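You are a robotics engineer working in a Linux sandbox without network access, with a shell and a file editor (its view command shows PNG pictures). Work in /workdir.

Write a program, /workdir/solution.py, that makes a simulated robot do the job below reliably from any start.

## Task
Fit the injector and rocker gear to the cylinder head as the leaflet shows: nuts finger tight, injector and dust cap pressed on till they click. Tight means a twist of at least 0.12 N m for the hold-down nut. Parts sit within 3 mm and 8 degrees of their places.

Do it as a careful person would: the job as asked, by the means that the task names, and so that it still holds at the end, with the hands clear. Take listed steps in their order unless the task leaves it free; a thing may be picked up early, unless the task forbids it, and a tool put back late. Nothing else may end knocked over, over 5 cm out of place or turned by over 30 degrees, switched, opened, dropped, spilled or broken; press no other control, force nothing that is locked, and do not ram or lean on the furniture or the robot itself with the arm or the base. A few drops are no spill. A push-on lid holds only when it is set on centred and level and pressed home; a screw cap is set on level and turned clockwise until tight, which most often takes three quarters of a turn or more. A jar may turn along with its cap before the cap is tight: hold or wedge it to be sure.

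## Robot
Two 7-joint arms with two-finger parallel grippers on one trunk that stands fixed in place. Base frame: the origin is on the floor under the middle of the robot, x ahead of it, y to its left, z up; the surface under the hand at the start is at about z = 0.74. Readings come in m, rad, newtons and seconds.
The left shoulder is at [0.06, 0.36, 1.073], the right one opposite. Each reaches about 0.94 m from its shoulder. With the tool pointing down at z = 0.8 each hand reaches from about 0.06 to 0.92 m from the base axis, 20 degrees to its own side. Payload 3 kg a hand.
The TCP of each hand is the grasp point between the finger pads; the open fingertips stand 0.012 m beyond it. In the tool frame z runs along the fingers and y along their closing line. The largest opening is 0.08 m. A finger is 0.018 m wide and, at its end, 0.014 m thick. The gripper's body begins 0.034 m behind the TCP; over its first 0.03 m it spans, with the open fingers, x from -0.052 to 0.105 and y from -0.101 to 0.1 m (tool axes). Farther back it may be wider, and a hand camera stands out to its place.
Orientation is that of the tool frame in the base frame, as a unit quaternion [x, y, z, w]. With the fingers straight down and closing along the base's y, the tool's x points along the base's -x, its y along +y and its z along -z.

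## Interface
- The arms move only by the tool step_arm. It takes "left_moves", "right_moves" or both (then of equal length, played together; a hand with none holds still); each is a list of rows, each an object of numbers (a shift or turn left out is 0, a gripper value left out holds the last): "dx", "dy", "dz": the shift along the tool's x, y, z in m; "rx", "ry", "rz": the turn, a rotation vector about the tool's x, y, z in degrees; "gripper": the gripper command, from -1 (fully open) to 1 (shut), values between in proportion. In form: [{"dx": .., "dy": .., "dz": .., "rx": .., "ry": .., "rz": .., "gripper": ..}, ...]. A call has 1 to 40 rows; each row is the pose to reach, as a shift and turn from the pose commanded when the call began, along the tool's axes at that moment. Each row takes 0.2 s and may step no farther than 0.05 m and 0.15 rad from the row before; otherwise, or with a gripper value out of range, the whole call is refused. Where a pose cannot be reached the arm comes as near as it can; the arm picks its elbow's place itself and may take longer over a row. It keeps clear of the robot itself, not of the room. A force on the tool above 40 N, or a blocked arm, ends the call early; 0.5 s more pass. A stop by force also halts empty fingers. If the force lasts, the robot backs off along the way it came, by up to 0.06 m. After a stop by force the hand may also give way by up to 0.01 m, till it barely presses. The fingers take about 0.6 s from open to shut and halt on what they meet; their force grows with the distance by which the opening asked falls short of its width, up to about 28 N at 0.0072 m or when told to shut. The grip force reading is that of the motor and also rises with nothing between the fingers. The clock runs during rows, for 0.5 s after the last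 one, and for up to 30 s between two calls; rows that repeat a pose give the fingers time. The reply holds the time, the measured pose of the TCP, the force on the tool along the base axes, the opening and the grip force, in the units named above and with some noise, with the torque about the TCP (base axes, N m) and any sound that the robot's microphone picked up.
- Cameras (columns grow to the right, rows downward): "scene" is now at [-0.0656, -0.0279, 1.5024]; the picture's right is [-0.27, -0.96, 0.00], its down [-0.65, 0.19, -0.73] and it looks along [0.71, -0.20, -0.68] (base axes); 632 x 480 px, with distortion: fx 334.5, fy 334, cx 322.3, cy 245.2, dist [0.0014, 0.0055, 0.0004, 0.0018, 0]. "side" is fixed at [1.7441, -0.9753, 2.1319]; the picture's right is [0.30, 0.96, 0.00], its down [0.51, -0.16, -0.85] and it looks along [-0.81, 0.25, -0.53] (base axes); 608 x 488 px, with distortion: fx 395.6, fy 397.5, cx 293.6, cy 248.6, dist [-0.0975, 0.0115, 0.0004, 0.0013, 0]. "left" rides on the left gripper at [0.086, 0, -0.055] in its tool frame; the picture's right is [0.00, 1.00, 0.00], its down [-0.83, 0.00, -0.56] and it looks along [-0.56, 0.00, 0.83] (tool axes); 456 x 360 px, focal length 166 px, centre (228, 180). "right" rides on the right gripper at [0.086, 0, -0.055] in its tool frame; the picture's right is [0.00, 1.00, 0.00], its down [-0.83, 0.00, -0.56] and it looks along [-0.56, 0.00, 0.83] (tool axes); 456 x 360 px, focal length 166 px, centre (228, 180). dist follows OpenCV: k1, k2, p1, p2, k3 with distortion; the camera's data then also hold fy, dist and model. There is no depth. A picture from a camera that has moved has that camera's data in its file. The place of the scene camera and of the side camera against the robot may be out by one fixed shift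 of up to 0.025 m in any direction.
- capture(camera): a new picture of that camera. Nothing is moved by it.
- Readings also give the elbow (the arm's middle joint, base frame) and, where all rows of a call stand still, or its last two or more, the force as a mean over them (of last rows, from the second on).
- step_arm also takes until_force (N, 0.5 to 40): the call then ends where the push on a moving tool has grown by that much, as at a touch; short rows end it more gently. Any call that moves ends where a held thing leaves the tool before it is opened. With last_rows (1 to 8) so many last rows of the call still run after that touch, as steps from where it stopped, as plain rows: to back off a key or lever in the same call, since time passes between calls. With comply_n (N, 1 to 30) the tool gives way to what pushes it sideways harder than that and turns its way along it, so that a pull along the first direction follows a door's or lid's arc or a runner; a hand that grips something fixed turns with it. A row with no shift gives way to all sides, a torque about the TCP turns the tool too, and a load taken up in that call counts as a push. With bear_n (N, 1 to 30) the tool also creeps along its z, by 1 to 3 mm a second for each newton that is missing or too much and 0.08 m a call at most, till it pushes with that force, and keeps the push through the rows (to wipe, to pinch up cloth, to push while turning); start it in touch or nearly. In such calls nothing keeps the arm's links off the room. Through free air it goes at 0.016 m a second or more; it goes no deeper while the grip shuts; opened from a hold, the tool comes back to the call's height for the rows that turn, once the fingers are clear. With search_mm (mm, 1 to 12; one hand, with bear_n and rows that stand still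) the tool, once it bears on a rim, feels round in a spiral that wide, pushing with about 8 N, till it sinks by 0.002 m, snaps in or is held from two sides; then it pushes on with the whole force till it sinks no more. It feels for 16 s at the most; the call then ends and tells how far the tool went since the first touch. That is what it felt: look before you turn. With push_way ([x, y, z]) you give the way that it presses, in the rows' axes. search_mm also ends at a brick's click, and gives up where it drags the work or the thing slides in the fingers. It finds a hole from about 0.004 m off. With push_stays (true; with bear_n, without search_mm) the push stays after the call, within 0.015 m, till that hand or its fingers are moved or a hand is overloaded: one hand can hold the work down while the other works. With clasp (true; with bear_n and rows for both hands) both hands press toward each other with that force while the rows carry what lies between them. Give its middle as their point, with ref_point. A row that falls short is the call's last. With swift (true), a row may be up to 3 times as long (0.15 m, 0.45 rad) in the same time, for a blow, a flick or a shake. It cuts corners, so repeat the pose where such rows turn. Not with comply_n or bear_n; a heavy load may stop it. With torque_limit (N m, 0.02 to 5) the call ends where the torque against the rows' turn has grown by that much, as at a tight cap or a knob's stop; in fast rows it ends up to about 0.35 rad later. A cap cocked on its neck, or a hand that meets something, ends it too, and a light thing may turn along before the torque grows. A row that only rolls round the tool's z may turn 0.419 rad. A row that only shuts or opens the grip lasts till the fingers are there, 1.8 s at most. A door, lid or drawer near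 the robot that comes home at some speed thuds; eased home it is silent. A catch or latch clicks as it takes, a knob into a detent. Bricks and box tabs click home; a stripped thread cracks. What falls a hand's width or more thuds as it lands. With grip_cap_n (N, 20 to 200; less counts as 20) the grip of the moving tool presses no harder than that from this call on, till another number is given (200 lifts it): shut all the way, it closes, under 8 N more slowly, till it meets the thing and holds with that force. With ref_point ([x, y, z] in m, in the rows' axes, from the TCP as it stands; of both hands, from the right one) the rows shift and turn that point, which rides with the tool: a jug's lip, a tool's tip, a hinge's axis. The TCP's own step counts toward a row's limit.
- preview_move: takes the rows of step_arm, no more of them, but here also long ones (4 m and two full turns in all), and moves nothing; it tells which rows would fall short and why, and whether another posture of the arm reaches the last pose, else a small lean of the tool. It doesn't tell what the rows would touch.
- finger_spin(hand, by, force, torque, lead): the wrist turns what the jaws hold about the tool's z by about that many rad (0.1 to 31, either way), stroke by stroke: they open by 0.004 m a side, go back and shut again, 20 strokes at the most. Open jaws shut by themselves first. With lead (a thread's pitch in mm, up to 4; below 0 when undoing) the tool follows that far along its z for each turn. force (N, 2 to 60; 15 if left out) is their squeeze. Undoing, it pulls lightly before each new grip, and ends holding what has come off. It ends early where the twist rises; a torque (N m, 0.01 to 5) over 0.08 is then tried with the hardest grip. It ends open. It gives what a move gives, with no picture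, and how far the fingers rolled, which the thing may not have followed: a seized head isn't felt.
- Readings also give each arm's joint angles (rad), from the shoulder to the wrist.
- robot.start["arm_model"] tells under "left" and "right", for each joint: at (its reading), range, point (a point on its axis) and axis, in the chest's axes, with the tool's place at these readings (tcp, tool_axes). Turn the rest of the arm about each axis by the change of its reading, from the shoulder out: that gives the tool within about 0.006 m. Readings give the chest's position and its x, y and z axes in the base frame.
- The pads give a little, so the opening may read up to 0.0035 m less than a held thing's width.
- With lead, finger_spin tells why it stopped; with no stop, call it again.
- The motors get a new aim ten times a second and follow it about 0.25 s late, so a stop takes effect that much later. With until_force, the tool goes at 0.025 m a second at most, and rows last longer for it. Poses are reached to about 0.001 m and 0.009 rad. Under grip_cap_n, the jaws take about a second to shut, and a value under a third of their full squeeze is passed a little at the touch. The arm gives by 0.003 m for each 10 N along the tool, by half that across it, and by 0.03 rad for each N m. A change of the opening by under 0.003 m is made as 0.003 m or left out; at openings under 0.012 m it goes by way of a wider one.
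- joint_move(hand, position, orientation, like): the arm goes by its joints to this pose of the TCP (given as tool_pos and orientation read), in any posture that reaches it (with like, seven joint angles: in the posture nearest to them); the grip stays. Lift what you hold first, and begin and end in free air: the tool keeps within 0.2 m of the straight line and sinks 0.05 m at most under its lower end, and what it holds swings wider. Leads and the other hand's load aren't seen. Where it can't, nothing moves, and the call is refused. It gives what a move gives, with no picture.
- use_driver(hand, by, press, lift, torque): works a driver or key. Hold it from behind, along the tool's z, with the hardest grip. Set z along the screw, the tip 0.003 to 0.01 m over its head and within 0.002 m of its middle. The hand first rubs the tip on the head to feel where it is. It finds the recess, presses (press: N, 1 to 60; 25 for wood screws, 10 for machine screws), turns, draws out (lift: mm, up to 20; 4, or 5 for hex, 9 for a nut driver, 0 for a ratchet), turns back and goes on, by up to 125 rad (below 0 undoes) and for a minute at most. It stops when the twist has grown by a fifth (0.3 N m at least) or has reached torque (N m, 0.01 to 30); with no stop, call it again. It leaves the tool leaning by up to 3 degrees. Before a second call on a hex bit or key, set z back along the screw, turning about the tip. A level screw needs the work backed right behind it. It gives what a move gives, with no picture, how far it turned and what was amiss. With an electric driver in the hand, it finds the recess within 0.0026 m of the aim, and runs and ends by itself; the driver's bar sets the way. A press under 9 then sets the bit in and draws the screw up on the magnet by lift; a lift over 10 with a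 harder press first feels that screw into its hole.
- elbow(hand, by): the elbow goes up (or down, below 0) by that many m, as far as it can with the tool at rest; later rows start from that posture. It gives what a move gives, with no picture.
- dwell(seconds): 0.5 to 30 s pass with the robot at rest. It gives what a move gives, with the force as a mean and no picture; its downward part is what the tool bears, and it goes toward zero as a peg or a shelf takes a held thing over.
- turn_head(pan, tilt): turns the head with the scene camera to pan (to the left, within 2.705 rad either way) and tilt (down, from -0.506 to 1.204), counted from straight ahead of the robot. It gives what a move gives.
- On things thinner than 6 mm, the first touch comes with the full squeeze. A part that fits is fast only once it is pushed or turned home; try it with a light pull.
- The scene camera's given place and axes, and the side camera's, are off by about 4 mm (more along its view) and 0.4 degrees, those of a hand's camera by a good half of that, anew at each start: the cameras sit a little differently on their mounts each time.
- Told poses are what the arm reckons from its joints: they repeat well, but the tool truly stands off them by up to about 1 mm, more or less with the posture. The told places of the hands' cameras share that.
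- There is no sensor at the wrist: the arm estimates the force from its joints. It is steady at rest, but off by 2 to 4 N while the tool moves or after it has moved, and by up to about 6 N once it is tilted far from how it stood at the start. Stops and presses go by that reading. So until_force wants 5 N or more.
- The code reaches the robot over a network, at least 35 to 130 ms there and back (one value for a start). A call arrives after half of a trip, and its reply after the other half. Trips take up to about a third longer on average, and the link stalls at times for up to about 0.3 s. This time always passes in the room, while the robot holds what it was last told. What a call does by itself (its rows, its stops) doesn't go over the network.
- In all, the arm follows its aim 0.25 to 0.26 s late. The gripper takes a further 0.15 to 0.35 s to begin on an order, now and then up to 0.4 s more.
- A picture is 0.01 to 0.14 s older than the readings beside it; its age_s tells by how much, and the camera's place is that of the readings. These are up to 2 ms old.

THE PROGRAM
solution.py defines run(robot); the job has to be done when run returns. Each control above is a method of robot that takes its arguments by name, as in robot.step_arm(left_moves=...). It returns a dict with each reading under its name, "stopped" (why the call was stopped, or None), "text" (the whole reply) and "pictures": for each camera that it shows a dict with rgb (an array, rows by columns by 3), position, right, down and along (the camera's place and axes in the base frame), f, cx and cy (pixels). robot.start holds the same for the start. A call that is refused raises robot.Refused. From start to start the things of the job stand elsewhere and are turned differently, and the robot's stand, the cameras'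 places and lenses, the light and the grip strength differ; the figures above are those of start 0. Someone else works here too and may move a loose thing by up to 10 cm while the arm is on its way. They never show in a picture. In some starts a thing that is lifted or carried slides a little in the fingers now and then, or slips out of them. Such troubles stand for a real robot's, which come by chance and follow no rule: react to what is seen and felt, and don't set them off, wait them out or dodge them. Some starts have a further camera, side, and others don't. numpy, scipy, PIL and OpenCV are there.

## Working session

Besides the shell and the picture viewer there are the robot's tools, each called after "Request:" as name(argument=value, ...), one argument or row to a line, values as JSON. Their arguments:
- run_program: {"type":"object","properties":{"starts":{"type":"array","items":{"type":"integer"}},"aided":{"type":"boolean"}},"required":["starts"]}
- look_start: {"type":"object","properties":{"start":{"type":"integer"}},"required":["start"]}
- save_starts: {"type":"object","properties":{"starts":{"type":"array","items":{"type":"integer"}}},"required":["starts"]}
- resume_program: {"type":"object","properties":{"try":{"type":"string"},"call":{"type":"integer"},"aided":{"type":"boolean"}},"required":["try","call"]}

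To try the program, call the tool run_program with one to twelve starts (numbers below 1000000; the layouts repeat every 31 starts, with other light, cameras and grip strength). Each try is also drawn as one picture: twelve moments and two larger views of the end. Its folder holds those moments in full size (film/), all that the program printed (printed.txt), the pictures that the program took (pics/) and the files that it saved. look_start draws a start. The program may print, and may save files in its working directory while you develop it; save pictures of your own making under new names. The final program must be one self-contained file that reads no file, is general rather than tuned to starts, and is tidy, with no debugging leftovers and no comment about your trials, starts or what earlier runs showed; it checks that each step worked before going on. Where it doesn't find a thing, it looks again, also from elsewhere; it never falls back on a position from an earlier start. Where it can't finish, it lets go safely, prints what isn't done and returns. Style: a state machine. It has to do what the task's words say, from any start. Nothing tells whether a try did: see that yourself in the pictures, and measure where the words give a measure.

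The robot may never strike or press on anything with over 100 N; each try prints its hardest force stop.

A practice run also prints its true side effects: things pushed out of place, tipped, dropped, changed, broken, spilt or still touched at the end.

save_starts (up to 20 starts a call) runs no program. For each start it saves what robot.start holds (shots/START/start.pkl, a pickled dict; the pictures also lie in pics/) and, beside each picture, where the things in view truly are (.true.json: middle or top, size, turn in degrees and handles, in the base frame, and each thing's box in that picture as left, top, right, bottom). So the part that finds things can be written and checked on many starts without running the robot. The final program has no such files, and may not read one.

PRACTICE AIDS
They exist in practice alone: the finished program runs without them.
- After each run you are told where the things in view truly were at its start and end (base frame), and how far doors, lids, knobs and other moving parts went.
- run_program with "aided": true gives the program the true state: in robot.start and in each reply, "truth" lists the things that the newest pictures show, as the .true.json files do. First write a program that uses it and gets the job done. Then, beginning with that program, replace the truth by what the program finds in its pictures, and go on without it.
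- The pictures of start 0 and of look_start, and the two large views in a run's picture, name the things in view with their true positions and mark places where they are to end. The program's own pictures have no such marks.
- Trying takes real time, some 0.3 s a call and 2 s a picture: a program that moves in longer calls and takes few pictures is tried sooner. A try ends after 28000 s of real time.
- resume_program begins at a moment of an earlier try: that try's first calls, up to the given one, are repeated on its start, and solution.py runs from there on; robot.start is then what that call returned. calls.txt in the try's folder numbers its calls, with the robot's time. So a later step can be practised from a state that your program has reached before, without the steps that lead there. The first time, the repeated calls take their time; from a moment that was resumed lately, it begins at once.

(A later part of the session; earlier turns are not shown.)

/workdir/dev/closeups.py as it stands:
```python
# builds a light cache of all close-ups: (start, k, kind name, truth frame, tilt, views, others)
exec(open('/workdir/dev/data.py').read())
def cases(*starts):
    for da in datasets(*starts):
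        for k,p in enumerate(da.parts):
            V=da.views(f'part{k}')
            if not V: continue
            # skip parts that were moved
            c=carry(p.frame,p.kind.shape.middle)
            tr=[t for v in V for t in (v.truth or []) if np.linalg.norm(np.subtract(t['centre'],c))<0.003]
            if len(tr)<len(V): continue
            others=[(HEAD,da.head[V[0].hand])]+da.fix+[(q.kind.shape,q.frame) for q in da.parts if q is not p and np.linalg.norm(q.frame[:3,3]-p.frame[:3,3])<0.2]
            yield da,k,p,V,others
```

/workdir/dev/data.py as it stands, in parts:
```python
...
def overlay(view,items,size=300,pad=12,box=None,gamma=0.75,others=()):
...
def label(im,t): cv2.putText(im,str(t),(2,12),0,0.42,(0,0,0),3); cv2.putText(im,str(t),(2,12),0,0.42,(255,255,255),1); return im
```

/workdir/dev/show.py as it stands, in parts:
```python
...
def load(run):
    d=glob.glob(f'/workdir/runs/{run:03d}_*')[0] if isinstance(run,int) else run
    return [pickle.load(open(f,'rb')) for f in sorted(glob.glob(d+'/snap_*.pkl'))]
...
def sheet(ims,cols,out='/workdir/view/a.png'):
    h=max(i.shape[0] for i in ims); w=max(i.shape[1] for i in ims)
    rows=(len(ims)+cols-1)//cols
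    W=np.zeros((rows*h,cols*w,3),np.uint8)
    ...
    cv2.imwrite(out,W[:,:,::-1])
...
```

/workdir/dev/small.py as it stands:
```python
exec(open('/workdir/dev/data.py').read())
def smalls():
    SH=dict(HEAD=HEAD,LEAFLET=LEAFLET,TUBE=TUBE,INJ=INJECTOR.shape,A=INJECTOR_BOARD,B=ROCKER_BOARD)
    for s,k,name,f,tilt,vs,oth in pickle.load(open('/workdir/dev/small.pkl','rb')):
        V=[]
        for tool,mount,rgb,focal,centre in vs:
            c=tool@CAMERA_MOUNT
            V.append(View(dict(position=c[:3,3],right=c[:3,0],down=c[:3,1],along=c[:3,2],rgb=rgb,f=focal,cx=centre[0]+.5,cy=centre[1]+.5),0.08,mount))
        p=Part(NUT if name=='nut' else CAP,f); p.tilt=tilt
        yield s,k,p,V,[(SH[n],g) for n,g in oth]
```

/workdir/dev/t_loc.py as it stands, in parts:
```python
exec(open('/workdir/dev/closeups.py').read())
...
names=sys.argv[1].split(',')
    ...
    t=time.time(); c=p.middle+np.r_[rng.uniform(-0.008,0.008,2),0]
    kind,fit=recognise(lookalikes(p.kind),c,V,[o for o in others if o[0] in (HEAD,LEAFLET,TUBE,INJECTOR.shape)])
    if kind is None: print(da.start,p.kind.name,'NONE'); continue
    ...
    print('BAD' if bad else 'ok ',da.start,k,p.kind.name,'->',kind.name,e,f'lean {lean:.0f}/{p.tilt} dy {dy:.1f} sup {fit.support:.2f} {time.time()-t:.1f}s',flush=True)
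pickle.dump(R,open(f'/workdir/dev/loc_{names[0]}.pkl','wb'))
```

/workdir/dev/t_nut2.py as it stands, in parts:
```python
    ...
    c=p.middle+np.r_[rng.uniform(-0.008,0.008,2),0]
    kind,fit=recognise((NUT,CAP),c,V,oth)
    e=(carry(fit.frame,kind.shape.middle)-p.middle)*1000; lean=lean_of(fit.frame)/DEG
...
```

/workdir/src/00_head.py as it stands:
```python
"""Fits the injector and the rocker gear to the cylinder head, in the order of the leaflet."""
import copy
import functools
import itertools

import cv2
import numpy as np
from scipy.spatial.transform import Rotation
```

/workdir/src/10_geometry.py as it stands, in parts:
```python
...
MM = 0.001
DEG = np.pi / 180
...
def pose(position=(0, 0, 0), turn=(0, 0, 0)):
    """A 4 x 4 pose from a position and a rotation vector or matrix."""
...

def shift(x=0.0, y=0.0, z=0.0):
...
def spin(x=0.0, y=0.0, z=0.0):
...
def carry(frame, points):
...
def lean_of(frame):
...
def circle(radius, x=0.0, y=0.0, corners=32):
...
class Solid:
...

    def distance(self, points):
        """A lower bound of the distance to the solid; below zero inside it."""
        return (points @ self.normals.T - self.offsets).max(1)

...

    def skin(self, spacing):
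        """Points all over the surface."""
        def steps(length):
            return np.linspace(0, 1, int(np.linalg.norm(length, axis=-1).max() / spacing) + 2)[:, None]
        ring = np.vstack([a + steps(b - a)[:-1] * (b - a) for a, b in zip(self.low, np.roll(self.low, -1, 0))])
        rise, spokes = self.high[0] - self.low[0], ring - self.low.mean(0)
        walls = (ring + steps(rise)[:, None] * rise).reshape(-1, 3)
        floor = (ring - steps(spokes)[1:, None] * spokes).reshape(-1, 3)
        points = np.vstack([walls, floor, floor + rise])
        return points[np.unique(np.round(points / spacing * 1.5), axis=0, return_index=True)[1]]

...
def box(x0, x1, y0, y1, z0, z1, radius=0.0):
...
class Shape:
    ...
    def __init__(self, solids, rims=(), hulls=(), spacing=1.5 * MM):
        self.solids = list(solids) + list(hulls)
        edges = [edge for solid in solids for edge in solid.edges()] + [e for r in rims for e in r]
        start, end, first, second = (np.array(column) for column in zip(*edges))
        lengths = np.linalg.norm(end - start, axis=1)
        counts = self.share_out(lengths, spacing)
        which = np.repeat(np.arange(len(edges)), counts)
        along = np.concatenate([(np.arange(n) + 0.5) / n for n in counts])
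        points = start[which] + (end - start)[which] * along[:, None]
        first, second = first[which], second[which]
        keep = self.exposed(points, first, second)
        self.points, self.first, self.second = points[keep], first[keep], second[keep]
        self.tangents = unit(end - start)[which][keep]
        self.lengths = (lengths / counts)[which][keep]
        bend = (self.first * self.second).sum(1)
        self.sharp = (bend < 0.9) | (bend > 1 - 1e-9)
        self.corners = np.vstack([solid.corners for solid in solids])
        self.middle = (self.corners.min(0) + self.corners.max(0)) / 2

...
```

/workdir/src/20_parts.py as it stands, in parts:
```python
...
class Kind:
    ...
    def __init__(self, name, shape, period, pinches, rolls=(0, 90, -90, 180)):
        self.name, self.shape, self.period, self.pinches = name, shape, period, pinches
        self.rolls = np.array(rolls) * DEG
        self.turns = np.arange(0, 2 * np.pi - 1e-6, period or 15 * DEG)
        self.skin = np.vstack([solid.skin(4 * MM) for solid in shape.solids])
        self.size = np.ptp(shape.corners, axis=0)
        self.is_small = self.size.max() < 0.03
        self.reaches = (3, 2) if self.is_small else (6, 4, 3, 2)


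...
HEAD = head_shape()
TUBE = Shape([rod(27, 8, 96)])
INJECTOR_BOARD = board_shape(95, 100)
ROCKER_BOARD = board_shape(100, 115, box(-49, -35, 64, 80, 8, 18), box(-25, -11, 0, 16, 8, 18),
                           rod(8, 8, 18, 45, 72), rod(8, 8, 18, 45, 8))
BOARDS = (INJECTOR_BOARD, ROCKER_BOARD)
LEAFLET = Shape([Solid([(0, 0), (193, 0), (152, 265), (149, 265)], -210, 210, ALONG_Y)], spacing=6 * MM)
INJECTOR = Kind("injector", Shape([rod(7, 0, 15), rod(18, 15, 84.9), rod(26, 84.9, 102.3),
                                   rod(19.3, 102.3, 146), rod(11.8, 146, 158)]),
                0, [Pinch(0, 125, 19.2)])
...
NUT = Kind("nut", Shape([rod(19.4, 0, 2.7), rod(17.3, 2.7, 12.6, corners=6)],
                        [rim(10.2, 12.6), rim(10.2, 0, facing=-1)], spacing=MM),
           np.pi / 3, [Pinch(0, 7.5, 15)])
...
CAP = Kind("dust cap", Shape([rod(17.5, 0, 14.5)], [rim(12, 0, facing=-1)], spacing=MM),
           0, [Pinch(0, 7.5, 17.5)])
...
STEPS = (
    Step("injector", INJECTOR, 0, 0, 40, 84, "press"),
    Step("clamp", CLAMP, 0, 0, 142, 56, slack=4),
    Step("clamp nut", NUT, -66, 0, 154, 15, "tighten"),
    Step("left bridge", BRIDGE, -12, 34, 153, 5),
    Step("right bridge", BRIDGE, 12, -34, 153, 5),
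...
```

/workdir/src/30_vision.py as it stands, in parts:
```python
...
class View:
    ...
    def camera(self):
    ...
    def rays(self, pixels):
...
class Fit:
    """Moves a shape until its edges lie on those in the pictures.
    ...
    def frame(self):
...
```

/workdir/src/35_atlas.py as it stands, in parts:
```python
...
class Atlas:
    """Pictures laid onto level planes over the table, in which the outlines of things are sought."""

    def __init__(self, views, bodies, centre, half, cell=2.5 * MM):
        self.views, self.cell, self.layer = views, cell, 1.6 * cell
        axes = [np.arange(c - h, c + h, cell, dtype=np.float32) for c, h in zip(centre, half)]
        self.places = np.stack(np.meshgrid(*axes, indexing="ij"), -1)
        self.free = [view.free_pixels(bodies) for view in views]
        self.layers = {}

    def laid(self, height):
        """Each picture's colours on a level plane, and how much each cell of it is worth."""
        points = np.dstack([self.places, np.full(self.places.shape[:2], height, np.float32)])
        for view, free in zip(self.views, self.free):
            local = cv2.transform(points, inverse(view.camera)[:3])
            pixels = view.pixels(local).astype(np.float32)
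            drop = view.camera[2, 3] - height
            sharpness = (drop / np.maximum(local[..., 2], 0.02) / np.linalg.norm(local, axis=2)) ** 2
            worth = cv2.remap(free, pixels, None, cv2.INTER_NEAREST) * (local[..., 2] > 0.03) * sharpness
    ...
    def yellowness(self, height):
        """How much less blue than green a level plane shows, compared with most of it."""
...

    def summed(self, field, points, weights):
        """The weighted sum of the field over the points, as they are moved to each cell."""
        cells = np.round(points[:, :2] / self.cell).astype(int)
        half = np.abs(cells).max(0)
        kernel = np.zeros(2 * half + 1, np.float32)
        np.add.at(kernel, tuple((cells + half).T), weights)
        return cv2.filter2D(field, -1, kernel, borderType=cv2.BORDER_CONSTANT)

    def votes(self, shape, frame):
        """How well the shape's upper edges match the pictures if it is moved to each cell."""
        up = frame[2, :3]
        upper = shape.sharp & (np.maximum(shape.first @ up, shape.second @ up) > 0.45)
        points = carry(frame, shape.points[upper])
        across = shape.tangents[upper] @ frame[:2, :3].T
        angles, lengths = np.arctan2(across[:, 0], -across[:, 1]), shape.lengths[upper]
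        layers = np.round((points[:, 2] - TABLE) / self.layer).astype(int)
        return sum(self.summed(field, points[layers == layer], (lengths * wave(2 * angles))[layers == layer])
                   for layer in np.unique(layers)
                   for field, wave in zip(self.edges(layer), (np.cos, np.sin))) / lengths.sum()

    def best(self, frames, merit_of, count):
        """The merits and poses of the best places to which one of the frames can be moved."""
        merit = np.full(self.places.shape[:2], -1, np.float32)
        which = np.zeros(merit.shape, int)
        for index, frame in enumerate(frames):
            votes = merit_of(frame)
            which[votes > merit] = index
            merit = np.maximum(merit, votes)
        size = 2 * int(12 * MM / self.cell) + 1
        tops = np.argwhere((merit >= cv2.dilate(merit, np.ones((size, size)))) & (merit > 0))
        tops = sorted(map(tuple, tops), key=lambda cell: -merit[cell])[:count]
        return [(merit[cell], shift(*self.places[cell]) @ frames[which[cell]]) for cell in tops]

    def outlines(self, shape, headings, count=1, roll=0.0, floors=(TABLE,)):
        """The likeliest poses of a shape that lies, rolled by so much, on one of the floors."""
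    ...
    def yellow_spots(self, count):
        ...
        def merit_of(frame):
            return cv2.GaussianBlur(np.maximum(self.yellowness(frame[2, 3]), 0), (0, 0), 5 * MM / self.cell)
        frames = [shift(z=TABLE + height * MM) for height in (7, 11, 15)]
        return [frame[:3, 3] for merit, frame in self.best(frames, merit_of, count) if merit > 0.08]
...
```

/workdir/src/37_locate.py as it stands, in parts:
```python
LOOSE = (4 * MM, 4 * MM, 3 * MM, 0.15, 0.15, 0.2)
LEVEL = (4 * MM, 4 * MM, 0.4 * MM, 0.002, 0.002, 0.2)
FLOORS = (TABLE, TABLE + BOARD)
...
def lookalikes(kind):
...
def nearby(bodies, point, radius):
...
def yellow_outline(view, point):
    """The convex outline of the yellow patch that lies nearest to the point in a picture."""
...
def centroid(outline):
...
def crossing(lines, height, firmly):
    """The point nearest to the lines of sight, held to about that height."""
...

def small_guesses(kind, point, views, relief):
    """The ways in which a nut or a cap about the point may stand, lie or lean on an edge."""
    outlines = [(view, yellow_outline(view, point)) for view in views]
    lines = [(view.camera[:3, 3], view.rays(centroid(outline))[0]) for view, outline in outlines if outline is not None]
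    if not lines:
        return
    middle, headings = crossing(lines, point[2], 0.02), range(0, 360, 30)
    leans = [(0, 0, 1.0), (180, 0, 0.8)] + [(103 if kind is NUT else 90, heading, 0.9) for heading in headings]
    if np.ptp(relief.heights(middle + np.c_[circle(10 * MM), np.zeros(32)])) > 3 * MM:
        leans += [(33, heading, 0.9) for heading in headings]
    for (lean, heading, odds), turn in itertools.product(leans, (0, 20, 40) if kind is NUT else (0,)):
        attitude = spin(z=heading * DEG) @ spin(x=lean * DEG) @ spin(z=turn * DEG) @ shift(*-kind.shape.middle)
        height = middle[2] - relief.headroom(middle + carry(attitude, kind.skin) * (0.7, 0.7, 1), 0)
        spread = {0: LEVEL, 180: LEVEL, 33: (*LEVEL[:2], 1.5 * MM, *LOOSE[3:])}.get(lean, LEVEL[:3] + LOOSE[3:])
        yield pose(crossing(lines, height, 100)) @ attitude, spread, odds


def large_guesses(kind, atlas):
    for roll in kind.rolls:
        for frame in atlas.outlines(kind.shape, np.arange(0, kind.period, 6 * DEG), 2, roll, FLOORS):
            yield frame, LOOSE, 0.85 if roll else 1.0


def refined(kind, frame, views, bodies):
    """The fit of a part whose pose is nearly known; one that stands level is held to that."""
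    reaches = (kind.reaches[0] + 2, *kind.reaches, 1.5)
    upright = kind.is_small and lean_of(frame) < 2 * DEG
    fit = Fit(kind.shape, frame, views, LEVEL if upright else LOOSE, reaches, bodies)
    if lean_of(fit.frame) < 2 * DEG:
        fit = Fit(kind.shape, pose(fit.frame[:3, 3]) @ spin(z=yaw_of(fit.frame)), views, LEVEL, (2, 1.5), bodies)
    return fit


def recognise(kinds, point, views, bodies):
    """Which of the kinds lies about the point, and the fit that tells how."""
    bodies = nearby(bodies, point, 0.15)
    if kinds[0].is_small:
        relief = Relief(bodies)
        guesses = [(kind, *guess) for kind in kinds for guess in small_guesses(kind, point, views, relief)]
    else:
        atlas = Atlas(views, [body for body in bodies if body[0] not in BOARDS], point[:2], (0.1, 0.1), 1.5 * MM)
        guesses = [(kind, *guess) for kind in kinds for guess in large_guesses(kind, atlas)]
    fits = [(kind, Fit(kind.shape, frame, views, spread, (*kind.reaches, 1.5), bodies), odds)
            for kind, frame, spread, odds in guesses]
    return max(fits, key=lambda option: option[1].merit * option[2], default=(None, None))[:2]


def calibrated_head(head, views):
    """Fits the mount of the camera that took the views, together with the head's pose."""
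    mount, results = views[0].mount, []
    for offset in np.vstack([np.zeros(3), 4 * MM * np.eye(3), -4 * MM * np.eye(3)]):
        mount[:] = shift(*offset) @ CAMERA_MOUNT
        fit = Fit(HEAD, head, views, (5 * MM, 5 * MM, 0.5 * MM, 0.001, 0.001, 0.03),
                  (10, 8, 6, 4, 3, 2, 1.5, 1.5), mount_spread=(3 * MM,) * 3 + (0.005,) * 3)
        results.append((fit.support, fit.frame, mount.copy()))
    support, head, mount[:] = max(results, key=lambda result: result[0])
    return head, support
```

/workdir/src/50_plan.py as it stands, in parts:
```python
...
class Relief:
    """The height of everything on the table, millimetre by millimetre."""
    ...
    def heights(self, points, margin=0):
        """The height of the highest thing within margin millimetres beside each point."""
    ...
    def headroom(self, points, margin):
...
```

View /workdir/view/a.png

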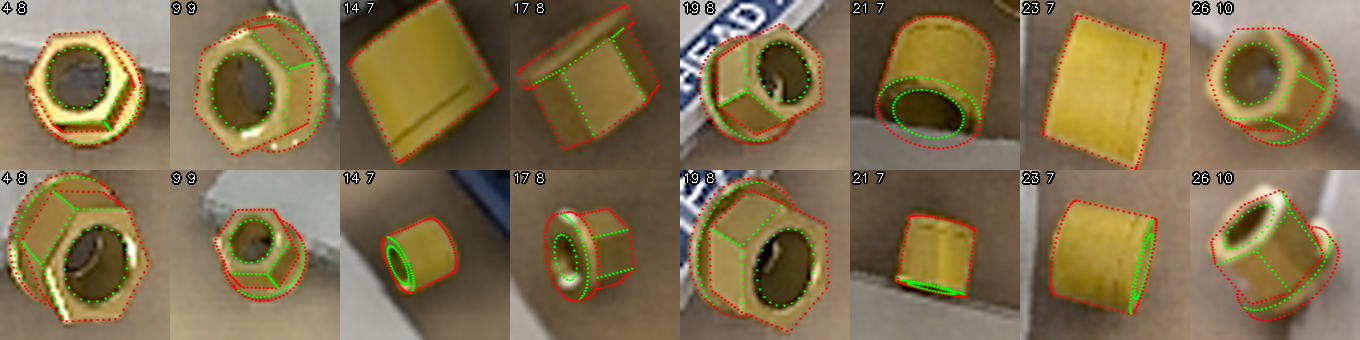

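```bash
cd /workdir && python3 - <<'E'
s=open('src/35_atlas.py').read()
s=s.replace('''    """Pictures laid onto level planes over the table, in which the outlines of things are sought."""

    def __init__(self, views, bodies, centre, half, cell=2.5 * MM):
        self.views, self.cell, self.layer = views, cell, 1.6 * cell
        axes = [np.arange(c - h, c + h, cell, dtype=np.float32) for c, h in zip(centre, half)]
        self.places = np.stack(np.meshgrid(*axes, indexing="ij"), -1)
''','''    """Pictures laid onto level planes over the table, in which the outlines of things are sought.

    The things' middles lie within half of the centre, and they reach no farther than radius."""

    def __init__(self, views, bodies, centre, half, radius, cell=2.5 * MM):
        self.views, self.cell, self.layer, self.margin = views, cell, 1.6 * cell, int(radius / cell) + 1
        axes = [np.arange(c - h - radius, c + h + radius, cell, dtype=np.float32) for c, h in zip(centre, half)]
        self.places = np.stack(np.meshgrid(*axes, indexing="ij"), -1)
        self.middles = self.places[self.margin:-self.margin, self.margin:-self.margin]
''')
i=s.index('    def summed'); j=s.index('    def votes')
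s=s[:i]+'''    def summed(self, field, points, weights):
        """The weighted sum of the field over the points, as they are moved to each cell."""
        rows, columns = self.middles.shape[:2]
        cells, which = np.unique(np.round(points[:, :2] / self.cell).astype(int) + self.margin, True, axis=0)[0], None
        total = np.zeros((rows, columns), np.float32)
        for (row, column), weight in zip(np.round(points[:, :2] / self.cell).astype(int) + self.margin, weights):
            cv2.scaleAdd(field[row:row + rows, column:column + columns], weight, total, total)
        return total

'''.replace("        cells, which = np.unique(np.round(points[:, :2] / self.cell).astype(int) + self.margin, True, axis=0)[0], None\n","")+s[j:]
s=s.replace("merit = np.full(self.places.shape[:2], -1, np.float32)","merit = np.full(self.middles.shape[:2], -1, np.float32)")
s=s.replace("shift(*self.places[cell]) @ frames","shift(*self.middles[cell]) @ frames")
s=s.replace('''            return cv2.GaussianBlur(np.maximum(self.yellowness(frame[2, 3]), 0), (0, 0), 5 * MM / self.cell)
''','''            blurred = cv2.GaussianBlur(np.maximum(self.yellowness(frame[2, 3]), 0), (0, 0), 5 * MM / self.cell)
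            return blurred[self.margin:-self.margin, self.margin:-self.margin]
''')
s=s.replace("        upper = shape.sharp & (np.maximum(shape.first @ up, shape.second @ up) > 0.45)\n","        upper = shape.sharp & (np.maximum(shape.first @ up, shape.second @ up) > 0.45)\n")
open('src/35_atlas.py','w').write(s)
s=open('src/37_locate.py').read()
s=s.replace("point[:2], (0.1, 0.1), 1.5 * MM)","point[:2], (0.03, 0.03), 0.075, 1.5 * MM)")
open('src/37_locate.py','w').write(s)
s=open('dev/t_loc.py').read()
s=s.replace("[o for o in others if o[0] in (HEAD,LEAFLET,TUBE,INJECTOR.shape)]","[o for o in others if o[0] in (HEAD,LEAFLET,TUBE,INJECTOR.shape)+BOARDS]")
s=s.replace("loc_{names[0]}.pkl","loc_big{sys.argv[2]}.pkl")
open('dev/t_loc.py','w').write(s)
E
time (timeout 560 python3 dev/t_loc.py ped,clamp,rocker,bridge $(seq 0 15) > /tmp/a.txt & timeout 560 python3 dev/t_loc.py ped,clamp,rocker,bridge $(seq 16 30) > /tmp/b.txt; wait); cat /tmp/a.txt /tmp/b.txt > /tmp/c.txt; wc -l /tmp/c.txt; grep -v '^ok' /tmp/c.txt | head -30;  for k in pedestal clamp rocker bridge; do grep "$k -> " /tmp/c.txt | awk '{print $(NF-1)}' | sort -n | head -8| tr '\n' ' '; echo; done; tail -n 3 /tmp/c.txt
```

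```text
183 /tmp/c.txt
BAD 0 3 long rocker -> short rocker [-10.57  -3.07   3.2 ] lean 8/11 dy -1.7 sup 0.59 2.7s
BAD 1 3 long rocker -> short rocker [-8.81 -7.03  3.35] lean 8/12 dy -1.0 sup 0.45 2.4s
BAD 2 3 long rocker -> short rocker [6.11 9.58 2.58] lean 5/5 dy 1.6 sup 0.29 2.5s
BAD 8 5 pedestal -> pedestal [ 1.14  0.29 -6.73] lean 175/7 dy 0.7 sup 0.34 1.1s
BAD 10 3 long rocker -> long rocker [0.06 0.39 0.1 ] lean 102/114 dy 0.0 sup 0.34 2.5s
BAD 11 3 long rocker -> short rocker [-11.11   4.39   4.02] lean 4/10 dy 0.2 sup 0.32 2.5s
BAD 12 3 long rocker -> short rocker [-30.45  26.42   7.61] lean 8/11 dy 179.5 sup 0.43 2.6s
BAD 13 3 long rocker -> short rocker [11.66  1.97  1.84] lean 4/5 dy 0.9 sup 0.52 2.6s
BAD 13 5 pedestal -> pedestal [  3.3    7.27 -11.5 ] lean 89/12 dy 4.2 sup 0.45 1.1s
BAD 14 5 pedestal -> pedestal [-0.76  0.3  -4.27] lean 6/7 dy 0.9 sup 0.36 0.9s
BAD 16 5 pedestal -> pedestal [ -1.84   7.22 -11.22] lean 86/0 dy 0.5 sup 0.55 0.9s
BAD 18 3 long rocker -> long rocker [-1.34  2.26  0.76] lean 176/5 dy 137.7 sup 0.30 2.5s
BAD 22 1 bridge -> bridge [-0.93 -0.23  0.49] lean 6/0 dy -0.5 sup 0.50 0.4s
BAD 22 5 pedestal -> pedestal [  5.15   4.2  -11.73] lean 88/7 dy 2.2 sup 0.48 0.9s
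BAD 23 5 pedestal -> pedestal [ 0.97  1.11 -5.1 ] lean 175/6 dy -37.6 sup 0.43 0.9s
BAD 25 5 pedestal -> pedestal [-0.24  0.69  2.3 ] lean 4/0 dy -0.6 sup 0.53 0.9s
BAD 26 1 bridge -> bridge [-0.43  1.21  0.11] lean 5/0 dy -0.1 sup 0.54 0.3s
BAD 29 4 short rocker -> short rocker [ 1.84  1.54 -8.54] lean 177/14 dy -178.8 sup 0.31 2.4s
0.34 0.35 0.35 0.35 0.36 0.38 0.39 0.43 
0.44 0.51 0.52 0.53 0.54 0.55 0.58 0.60 
0.29 0.30 0.31 0.32 0.34 0.38 0.38 0.40 
0.43 0.44 0.44 0.44 0.45 0.45 0.46 0.48 
ok  30 3 long rocker -> long rocker [ 0.99 -0.11 -0.33] lean 5/5 dy 0.1 sup 0.59 2.6s
ok  30 4 short rocker -> short rocker [ 0.12 -0.69  0.28] lean 0/0 dy -0.2 sup 0.70 2.4s
ok  30 5 pedestal -> pedestal [ 0.98 -0.73  0.94] lean 1/0 dy 0.1 sup 0.57 0.9s
real	1m52.071s
user	3m32.436s
sys	0m0.520s
```

```bash
cd /workdir && python3 - <<'E'
s=open('src/37_locate.py').read()
i=s.index('def large_guesses'); j=s.index('def refined')
s=s[:i]+'''def settled(kind, frame, relief):
    """The pose in which a part comes to rest if it is let down from the given one."""
    centre = carry(frame, kind.centre)
    points = carry(frame, kind.skin) - centre
    rest = linprog((1, 0, 0), -np.c_[np.ones(len(points)), points[:, :2]], points[:, 2] - relief.heights(points + centre),
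                   bounds=((None, None), (-0.25, 0.25), (-0.25, 0.25))).x
    return pose((*centre[:2], rest[0]), (rest[2], -rest[1], 0)) @ shift(*-centre) @ frame


def large_guesses(kinds, atlas, relief):
    """The ways in which one of the larger parts may lie, by the outlines in the atlas."""
    for roll in kinds[0].rolls:
        headings = np.arange(0, 2 * np.pi if roll else kinds[0].period, 6 * DEG)
        frames = [frame for kind in kinds for frame in atlas.outlines(kind.shape, headings, 2, roll, FLOORS)]
        for kind, frame in itertools.product(kinds, frames):
            for start in (frame, settled(kind, frame, relief)):
                yield kind, start, LOOSE, 0.7 if roll else 1.0


'''+s[j:]
i=s.index('def recognise'); j=s.index('def calibrated_head')
s=s[:i]+'''def recognise(kinds, point, views, bodies):
    """Which of the kinds lies about the point, and the fit that tells how."""
    bodies = nearby(bodies, point, 0.15)
    relief = Relief([body for body in bodies if body[0] in (HEAD, *BOARDS)])
    if kinds[0].is_small:
        guesses = [(kind, *guess) for kind in kinds for guess in small_guesses(kind, point, views, relief)]
    else:
        atlas = Atlas(views, [body for body in bodies if body[0] not in BOARDS], point[:2], (0.03, 0.03), 0.075, 1.5 * MM)
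        guesses = large_guesses(kinds, atlas, relief)
    best = (0, None, None)
    for kind, frame, spread, odds in guesses:
        fit = Fit(kind.shape, frame, views, spread, (*kind.reaches, 1.5), bodies)
        hover = np.percentile(carry(fit.frame, kind.skin)[:, 2] - relief.heights(carry(fit.frame, kind.skin)), 2)
        merit = fit.merit * odds / (1 + (max(abs(hover) - 2 * MM, 0) / (3 * MM)) ** 2)
        if merit > best[0]:
            best = (merit, kind, fit)
    return best[1:]


'''+s[j:]
open('src/37_locate.py','w').write(s)
s=open('src/20_parts.py').read()
s=s.replace("        self.size = np.ptp(","        self.centre = np.average([solid.centre for solid in shape.solids], 0,\n                                 [np.ptp(solid.corners, axis=0).prod() for solid in shape.solids])\n        self.size = np.ptp(")
open('src/20_parts.py','w').write(s)
s=open('src/00_head.py').read()
s=s.replace("from scipy.spatial","from scipy.optimize import linprog\nfrom scipy.spatial")
open('src/00_head.py','w').write(s)
E
time (timeout 560 python3 dev/t_loc.py ped,clamp,rocker,bridge $(seq 0 15) > /tmp/a.txt & timeout 560 python3 dev/t_loc.py ped,clamp,rocker,bridge $(seq 16 30) > /tmp/b.txt; wait); cat /tmp/a.txt /tmp/b.txt > /tmp/c.txt; wc -l /tmp/c.txt; grep -v '^ok' /tmp/c.txt | head -30;  for k in pedestal clamp rocker bridge; do grep "$k -> " /tmp/c.txt | awk '{print $(NF-1)}' | sort -n | head -8| tr '\n' ' '; echo; done; tail -n 3 /tmp/c.txt
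```

```text
183 /tmp/c.txt
BAD 8 5 pedestal -> pedestal [ 1.14  0.29 -6.73] lean 175/7 dy 0.7 sup 0.34 1.9s
BAD 10 3 long rocker -> long rocker [0.06 0.39 0.1 ] lean 102/114 dy 0.0 sup 0.34 4.9s
BAD 14 5 pedestal -> pedestal [ 0.19  0.32 -2.5 ] lean 9/7 dy 0.9 sup 0.44 1.6s
BAD 16 5 pedestal -> pedestal [-0.75 -0.02 -3.45] lean 178/0 dy -82.3 sup 0.50 1.6s
BAD 22 1 bridge -> bridge [-0.93 -0.23  0.49] lean 6/0 dy -0.5 sup 0.50 0.6s
BAD 25 5 pedestal -> pedestal [-0.24  0.69  2.3 ] lean 4/0 dy -0.6 sup 0.53 1.6s
BAD 26 1 bridge -> bridge [-0.43  1.21  0.11] lean 5/0 dy -0.1 sup 0.54 0.5s
0.34 0.35 0.38 0.39 0.41 0.42 0.43 0.44 
0.44 0.51 0.52 0.53 0.54 0.55 0.58 0.60 
0.34 0.42 0.42 0.42 0.43 0.45 0.45 0.47 
0.43 0.44 0.44 0.44 0.45 0.45 0.46 0.48 
ok  30 3 long rocker -> long rocker [ 0.99 -0.1  -0.33] lean 5/5 dy 0.1 sup 0.59 5.2s
ok  30 4 short rocker -> short rocker [ 0.13 -0.69  0.28] lean 0/0 dy -0.2 sup 0.70 4.4s
ok  30 5 pedestal -> pedestal [ 0.98 -0.73  0.94] lean 1/0 dy 0.1 sup 0.57 1.6s
real	3m33.258s
user	6m42.728s
sys	0m0.718s
```

```bash
cd /workdir && cat > dev/t_loc3.py <<'E'
exec(open('/workdir/dev/closeups.py').read())
R={}
for f in glob.glob('/workdir/dev/loc_big*.pkl'): R.update(pickle.load(open(f,'rb')))
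K={s.kind.name:s.kind for s in STEPS}
W=eval(sys.argv[1]); ims=[[],[]]
for da,k,p,V,oth in cases(*[w[0] for w in W]):
    if (da.start,k) in W:
        name,f,_=R[da.start,k]
        for j,v in enumerate(V): ims[j].append(label(overlay(v,[(K[name].shape,f)],330,others=oth),f'{da.start} {k}'))
sheet(ims[0]+ims[1],len(ims[0]))
E
python3 dev/t_loc3.py "[(8,5),(10,3),(16,5),(22,1)]"
```

```text
(no output)
```

View /workdir/view/a.png

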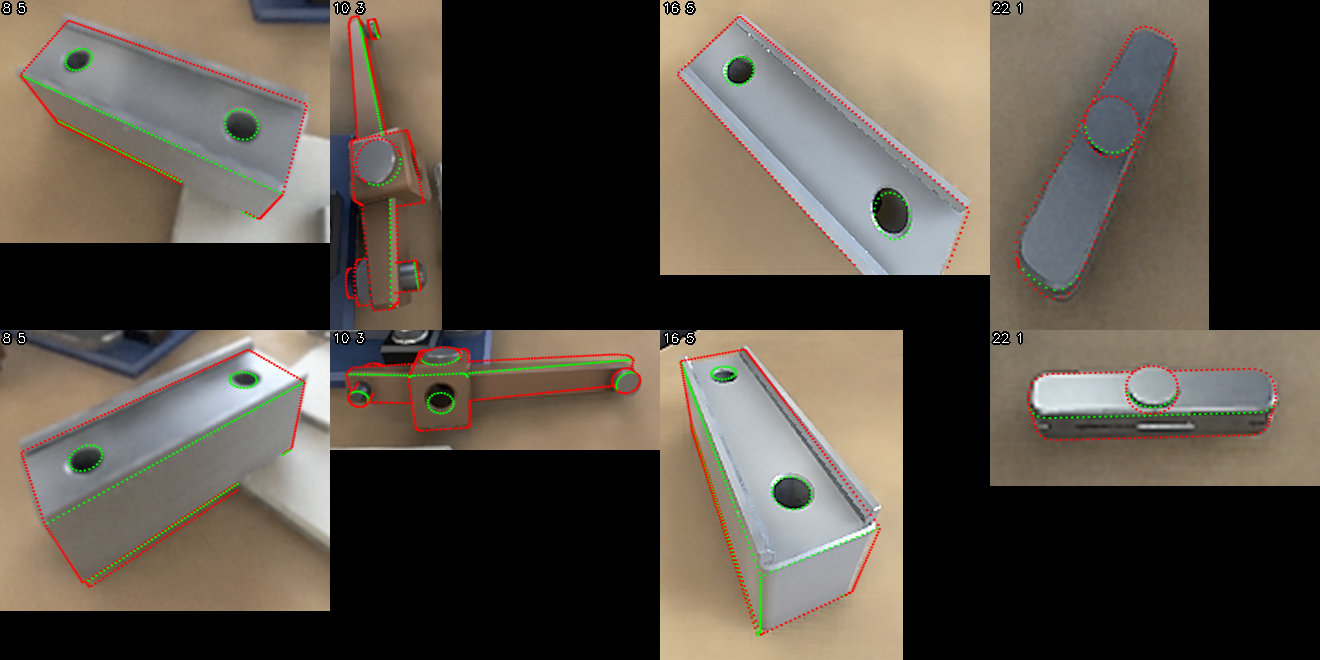

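```bash
cd /workdir && python3 - <<'E'
s=open('src/37_locate.py').read()
i=s.index('def refined'); j=s.index('def calibrated_head')
s=s[:i]+'''class Scene:
    """Close views of a place, with what is known to stand about it."""

    def __init__(self, views, point, bodies):
        self.views, self.point, self.bodies = views, point, nearby(bodies, point, 0.15)
        self.ground = Relief([body for body in self.bodies if body[0] in (HEAD, *BOARDS)])

    def fit(self, kind, frame, spread, reaches):
        return Fit(kind.shape, frame, self.views, spread, reaches, self.bodies)

    def credit(self, kind, fit):
        """The merit of a fit, less for one that floats over the ground or sinks into it."""
        skin = carry(fit.frame, kind.skin)
        hover = np.percentile(skin[:, 2] - self.ground.heights(skin), 2)
        return fit.merit / (1 + (max(abs(hover) - 1 * MM, 0) / (3 * MM)) ** 2)

    def at_rest(self, kind, free):
        """The credit and the fit of the part as it would settle, unless the free fit is clearly better."""
        frame = settled(kind, free.frame, self.ground)
        rest = self.fit(kind, frame, LEVEL if lean_of(frame) < 0.01 else LEANING, (2.5, 2, 1.5))
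        return max((self.credit(kind, rest), rest), (0.85 * self.credit(kind, free), free), key=lambda pair: pair[0])

    def follow(self, part):
        """The fit of a part that is thought to lie as it did."""
        kind = part.kind
        spread = LEVEL if lean_of(part.frame) < 0.01 else LEANING
        return self.at_rest(kind, self.fit(kind, part.frame, spread, (kind.reaches[0] + 2, *kind.reaches, 1.5)))[1]

    def recognise(self, kinds):
        """Which of the kinds lies here, and the fit that tells how."""
        guesses = [guess for kind in kinds for guess in self.small_guesses(kind)] if kinds[0].is_small \\
            else self.large_guesses(kinds)
        rough = [(odds, kind, self.fit(kind, frame, spread, kind.reaches)) for kind, frame, spread, odds in guesses]
        rough.sort(key=lambda option: -option[0] * self.credit(*option[1:]))
        best = (0, None, None)
        for odds, kind, fit in rough[:6]:
            credit, fit = self.at_rest(kind, fit)
            if credit * odds > best[0]:
                best = (credit * odds, kind, fit)
        return best[1:]

    def small_guesses(self, kind):
        """The ways in which a nut or a cap may stand, lie or lean on an edge."""
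        outlines = [(view, yellow_outline(view, self.point)) for view in self.views]
        lines = [(view.camera[:3, 3], view.rays(centroid(outline))[0])
                 for view, outline in outlines if outline is not None]
        if not lines:
            return
        middle, headings = crossing(lines, self.point[2], 0.02), range(0, 360, 30)
        leans = [(0, 0, 1.0), (180, 0, 0.75)] + [(103 if kind is NUT else 90, heading, 0.9) for heading in headings]
        if np.ptp(self.ground.heights(middle + np.c_[circle(10 * MM), np.zeros(32)])) > 3 * MM:
            leans += [(33, heading, 1.0) for heading in headings]
        for (lean, heading, odds), turn in itertools.product(leans, (0, 20, 40) if kind is NUT else (0,)):
            attitude = spin(z=heading * DEG) @ spin(x=lean * DEG) @ spin(z=turn * DEG) @ shift(*-kind.shape.middle)
            height = middle[2] - self.ground.headroom(middle + carry(attitude, kind.skin) * (0.7, 0.7, 1), 0)
            spread = (*LEANING[:3], *LOOSE[3:]) if lean % 180 else LEVEL
            yield kind, pose(crossing(lines, height, 100)) @ attitude, spread, odds

    def large_guesses(self, kinds):
        """The ways in which one of the larger parts may lie, by the outlines that show."""
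        screens = [body for body in self.bodies if body[0] not in BOARDS]
        atlas = Atlas(self.views, screens, self.point[:2], (0.03, 0.03), 0.075, 1.5 * MM)
        for roll in kinds[0].rolls:
            headings = np.arange(0, 2 * np.pi if roll else kinds[0].period, 6 * DEG)
            frames = [frame for kind in kinds for frame in atlas.outlines(kind.shape, headings, 2, roll, FLOORS)]
            for kind, frame in itertools.product(kinds, frames):
                for start in (frame, settled(kind, frame, self.ground)):
                    yield kind, start, LOOSE, 1 - 0.15 * abs(roll)


'''+s[j:]
i=s.index('def small_guesses(kind, point'); j=s.index('def settled'); s=s[:i]+s[j:]
i=s.index('def large_guesses(kinds, atlas'); j=s.index('class Scene'); s=s[:i]+s[j:]
s=s.replace("LEVEL = (","LEANING = (4 * MM, 4 * MM, 1 * MM, 0.02, 0.02, 0.2)\nLEVEL = (")
open('src/37_locate.py','w').write(s)
for f in ('dev/t_loc.py','dev/t_nut2.py'):
    s=open(f).read()
    s=s.replace("recognise(lookalikes(p.kind),c,V,[o for o in others if o[0] in (HEAD,LEAFLET,TUBE,INJECTOR.shape)+BOARDS])","Scene(V,c,[o for o in others if o[0] in (HEAD,LEAFLET,TUBE,INJECTOR.shape)+BOARDS]).recognise(lookalikes(p.kind))")
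    s=s.replace("recognise((NUT,CAP),c,V,oth)","Scene(V,c,oth).recognise((NUT,CAP))")
    open(f,'w').write(s)
E
time (timeout 570 python3 dev/t_loc.py ped,clamp,rocker,bridge,nut,cap $(seq 0 15) > /tmp/a.txt & timeout 570 python3 dev/t_loc.py ped,clamp,rocker,bridge,nut,cap $(seq 16 30) > /tmp/b.txt; wait); cat /tmp/a.txt /tmp/b.txt > /tmp/c.txt; wc -l /tmp/c.txt; grep -v '^ok' /tmp/c.txt | head -30;  for k in pedestal clamp rocker bridge nut cap; do grep "$k -> " /tmp/c.txt | awk '{print $(NF-1)}' | sort -n | head -8| tr '\n' ' '; echo; done
```

```text
304 /tmp/c.txt
BAD 0 4 short rocker -> long rocker [-11.98  -0.04   0.4 ] lean 1/0 dy -0.0 sup 0.62 4.8s
BAD 8 5 pedestal -> pedestal [ 1.44  0.33 -7.2 ] lean 174/7 dy 1.8 sup 0.35 2.0s
BAD 10 3 long rocker -> long rocker [-0.27  0.69 -1.35] lean 96/114 dy 0.0 sup 0.37 4.8s
BAD 19 5 pedestal -> pedestal [-0.68  2.33 -0.06] lean 0/0 dy -0.0 sup 0.33 1.6s
BAD 20 5 pedestal -> pedestal [-0.62 -2.12  0.48] lean 6/6 dy -0.1 sup 0.49 1.7s
BAD 21 7 dust cap -> nut [-0.81 -1.1  -0.08] lean 102/90 dy 0.0 sup 0.40 1.5s
BAD 22 3 long rocker -> short rocker [11.34 -0.11 -0.27] lean 0/0 dy 0.4 sup 0.69 4.8s
BAD 24 7 dust cap -> dust cap [-1.   -0.22  1.28] lean 7/0 dy -0.0 sup 0.62 1.6s
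BAD 25 5 pedestal -> pedestal [-0.06  0.71  2.23] lean 4/0 dy -0.8 sup 0.52 1.6s
BAD 25 7 dust cap -> dust cap [-0.9   0.76  0.33] lean 6/0 dy -0.0 sup 0.64 1.7s
BAD 26 1 bridge -> bridge [-0.44  1.18  0.12] lean 5/0 dy -0.1 sup 0.54 0.5s
BAD 27 5 pedestal -> pedestal [-29.54  21.03  -3.91] lean 87/0 dy 0.1 sup 0.40 1.6s
0.31 0.33 0.35 0.38 0.40 0.40 0.43 0.44 
0.43 0.50 0.52 0.52 0.54 0.55 0.58 0.60 
0.37 0.41 0.42 0.42 0.43 0.45 0.45 0.47 
0.41 0.43 0.43 0.44 0.44 0.44 0.45 0.47 
0.35 0.40 0.41 0.42 0.43 0.44 0.45 0.45 
0.40 0.57 0.61 0.62 0.62 0.62 0.64 0.64 
real	4m14.564s
user	8m9.139s
sys	0m0.630s
```

```bash
cd /workdir && sed -i 's/330,others/260,others/' dev/t_loc3.py && python3 dev/t_loc3.py "[(0,4),(22,3),(27,5),(19,5),(21,7)]"
```

```text
(no output)
```

View /workdir/view/a.png

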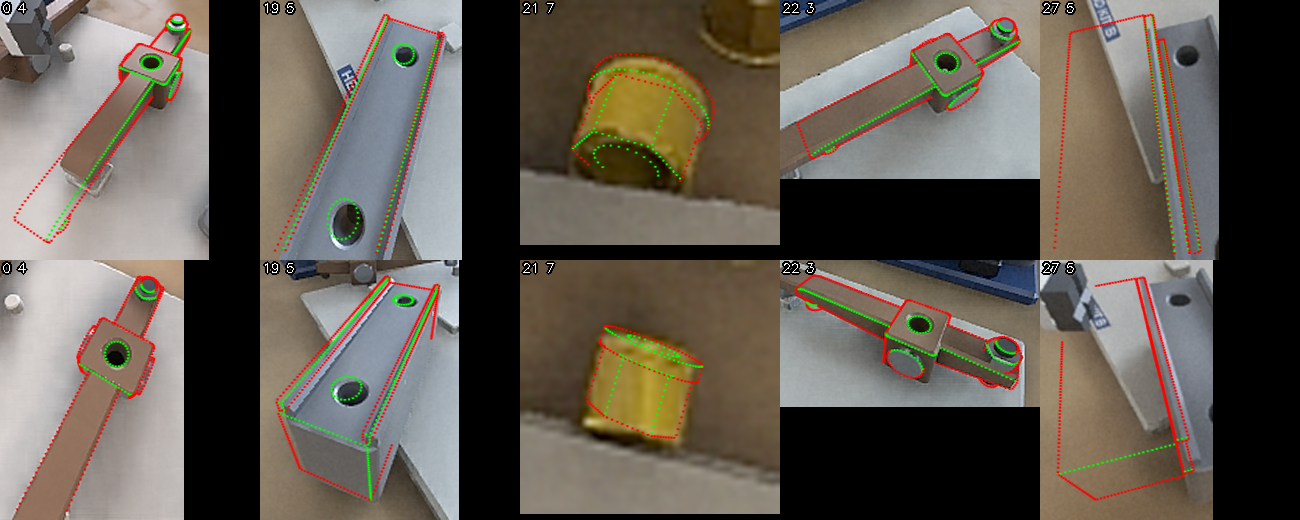

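```bash
cd /workdir && python3 - <<'E'
s=open('src/20_parts.py').read()
s=s.replace("box(-49, -35, 64, 80, 8, 18), box(-25, -11, 0, 16, 8, 18)","box(-49, -35, 64, 80, 8, 15.5), box(-25, -11, 0, 16, 8, 15.5)")
s=s.replace("        self.skin = np.vstack([solid.skin(4 * MM) for solid in shape.solids])\n","        self.skin = shape.skin(4 * MM)\n")
open('src/20_parts.py','w').write(s)
s=open('src/10_geometry.py').read()
s=s.replace("        self.solids = list(solids) + list(hulls)\n","        self.solids = list(solids) + list(hulls)\n        self.holes = [np.array([edge[0] for edge in edges]) for edges in rims]\n")
s=s.replace('''    def distance(self, points):
        return np.min([solid''','''    def skin(self, spacing):
        """Points all over the surface, but for the mouths of the holes."""
        points = np.vstack([solid.skin(spacing) for solid in self.solids])
        for ring in self.holes:
            points = points[np.linalg.norm(points - ring.mean(0), axis=1) > np.ptp(ring[:, 0]) / 2 + 0.5 * MM]
        return points

    def distance(self, points):
        return np.min([solid''')
open('src/10_geometry.py','w').write(s)
s=open('src/37_locate.py').read()
s=s.replace('''        skin = carry(fit.frame, kind.skin)
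        hover = np.percentile(skin[:, 2] - self.ground.heights(skin), 2)
        return fit.merit / (1 + (max(abs(hover) - 1 * MM, 0) / (3 * MM)) ** 2)
''','''        skin = carry(fit.frame, kind.skin)
        floors = np.array([self.ground.heights(skin + (x, y, 0)) for x, y in circle(2 * MM, corners=4)])
        fault = max((skin[:, 2] - floors.max(0)).min(), (floors.min(0) - skin[:, 2]).max())
        return fit.merit / (1 + (max(fault - 1 * MM, 0) / (3 * MM)) ** 2)
''')
s=s.replace('''        frame = settled(kind, free.frame, self.ground)
        rest = self.fit(kind, frame, LEVEL if lean_of(frame) < 0.01 else LEANING, (2.5, 2, 1.5))
        return max((self.credit(kind, rest), rest), (0.85 * self.credit(kind, free), free), key=lambda pair: pair[0])
''','''        options = [(0.8 * self.credit(kind, free), free)]
        for aside in (0,) if kind.is_small else (0, -2 * MM, 2 * MM):
            frame = settled(kind, free.frame @ shift(y=aside), self.ground)
            rest = self.fit(kind, frame, LEVEL if lean_of(frame) < 0.01 else LEANING, (2.5, 2, 1.5))
            options.append((self.credit(kind, rest), rest))
        return max(options, key=lambda option: option[0])
''')
s=s.replace("in rough[:6]:","in rough[:5]:")
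open('src/37_locate.py','w').write(s)
E
time (timeout 570 python3 dev/t_loc.py ped,clamp,rocker,bridge,nut,cap $(seq 0 15) > /tmp/a.txt & timeout 570 python3 dev/t_loc.py ped,clamp,rocker,bridge,nut,cap $(seq 16 30) > /tmp/b.txt; wait); cat /tmp/a.txt /tmp/b.txt > /tmp/c.txt; wc -l /tmp/c.txt; grep -v '^ok' /tmp/c.txt | head -30;  for k in pedestal clamp rocker bridge nut cap; do grep "$k -> " /tmp/c.txt | awk '{print $(NF-1)}' | sort -n | head -8| tr '\n' ' '; echo; done
```

```text
304 /tmp/c.txt
BAD 8 5 pedestal -> pedestal [-0.47 -1.72 -1.3 ] lean 85/7 dy -4.9 sup 0.32 2.4s
BAD 10 3 long rocker -> long rocker [-0.25  0.79 -1.43] lean 97/114 dy 0.0 sup 0.37 5.0s
BAD 15 2 bridge -> bridge [ 0.48  1.71 -1.89] lean 95/0 dy 1.0 sup 0.42 0.7s
BAD 24 7 dust cap -> dust cap [-1.   -0.22  1.28] lean 7/0 dy -0.0 sup 0.62 1.8s
BAD 26 1 bridge -> bridge [-0.44  1.18  0.12] lean 5/0 dy -0.1 sup 0.54 0.7s
0.31 0.32 0.38 0.39 0.40 0.43 0.44 0.47 
0.44 0.50 0.52 0.52 0.54 0.55 0.58 0.60 
0.37 0.41 0.42 0.42 0.43 0.45 0.45 0.47 
0.41 0.42 0.43 0.43 0.44 0.44 0.44 0.45 
0.35 0.40 0.41 0.42 0.43 0.45 0.45 0.45 
0.57 0.61 0.62 0.62 0.62 0.64 0.64 0.65 
real	4m34.163s
user	8m52.672s
sys	0m0.850s
```

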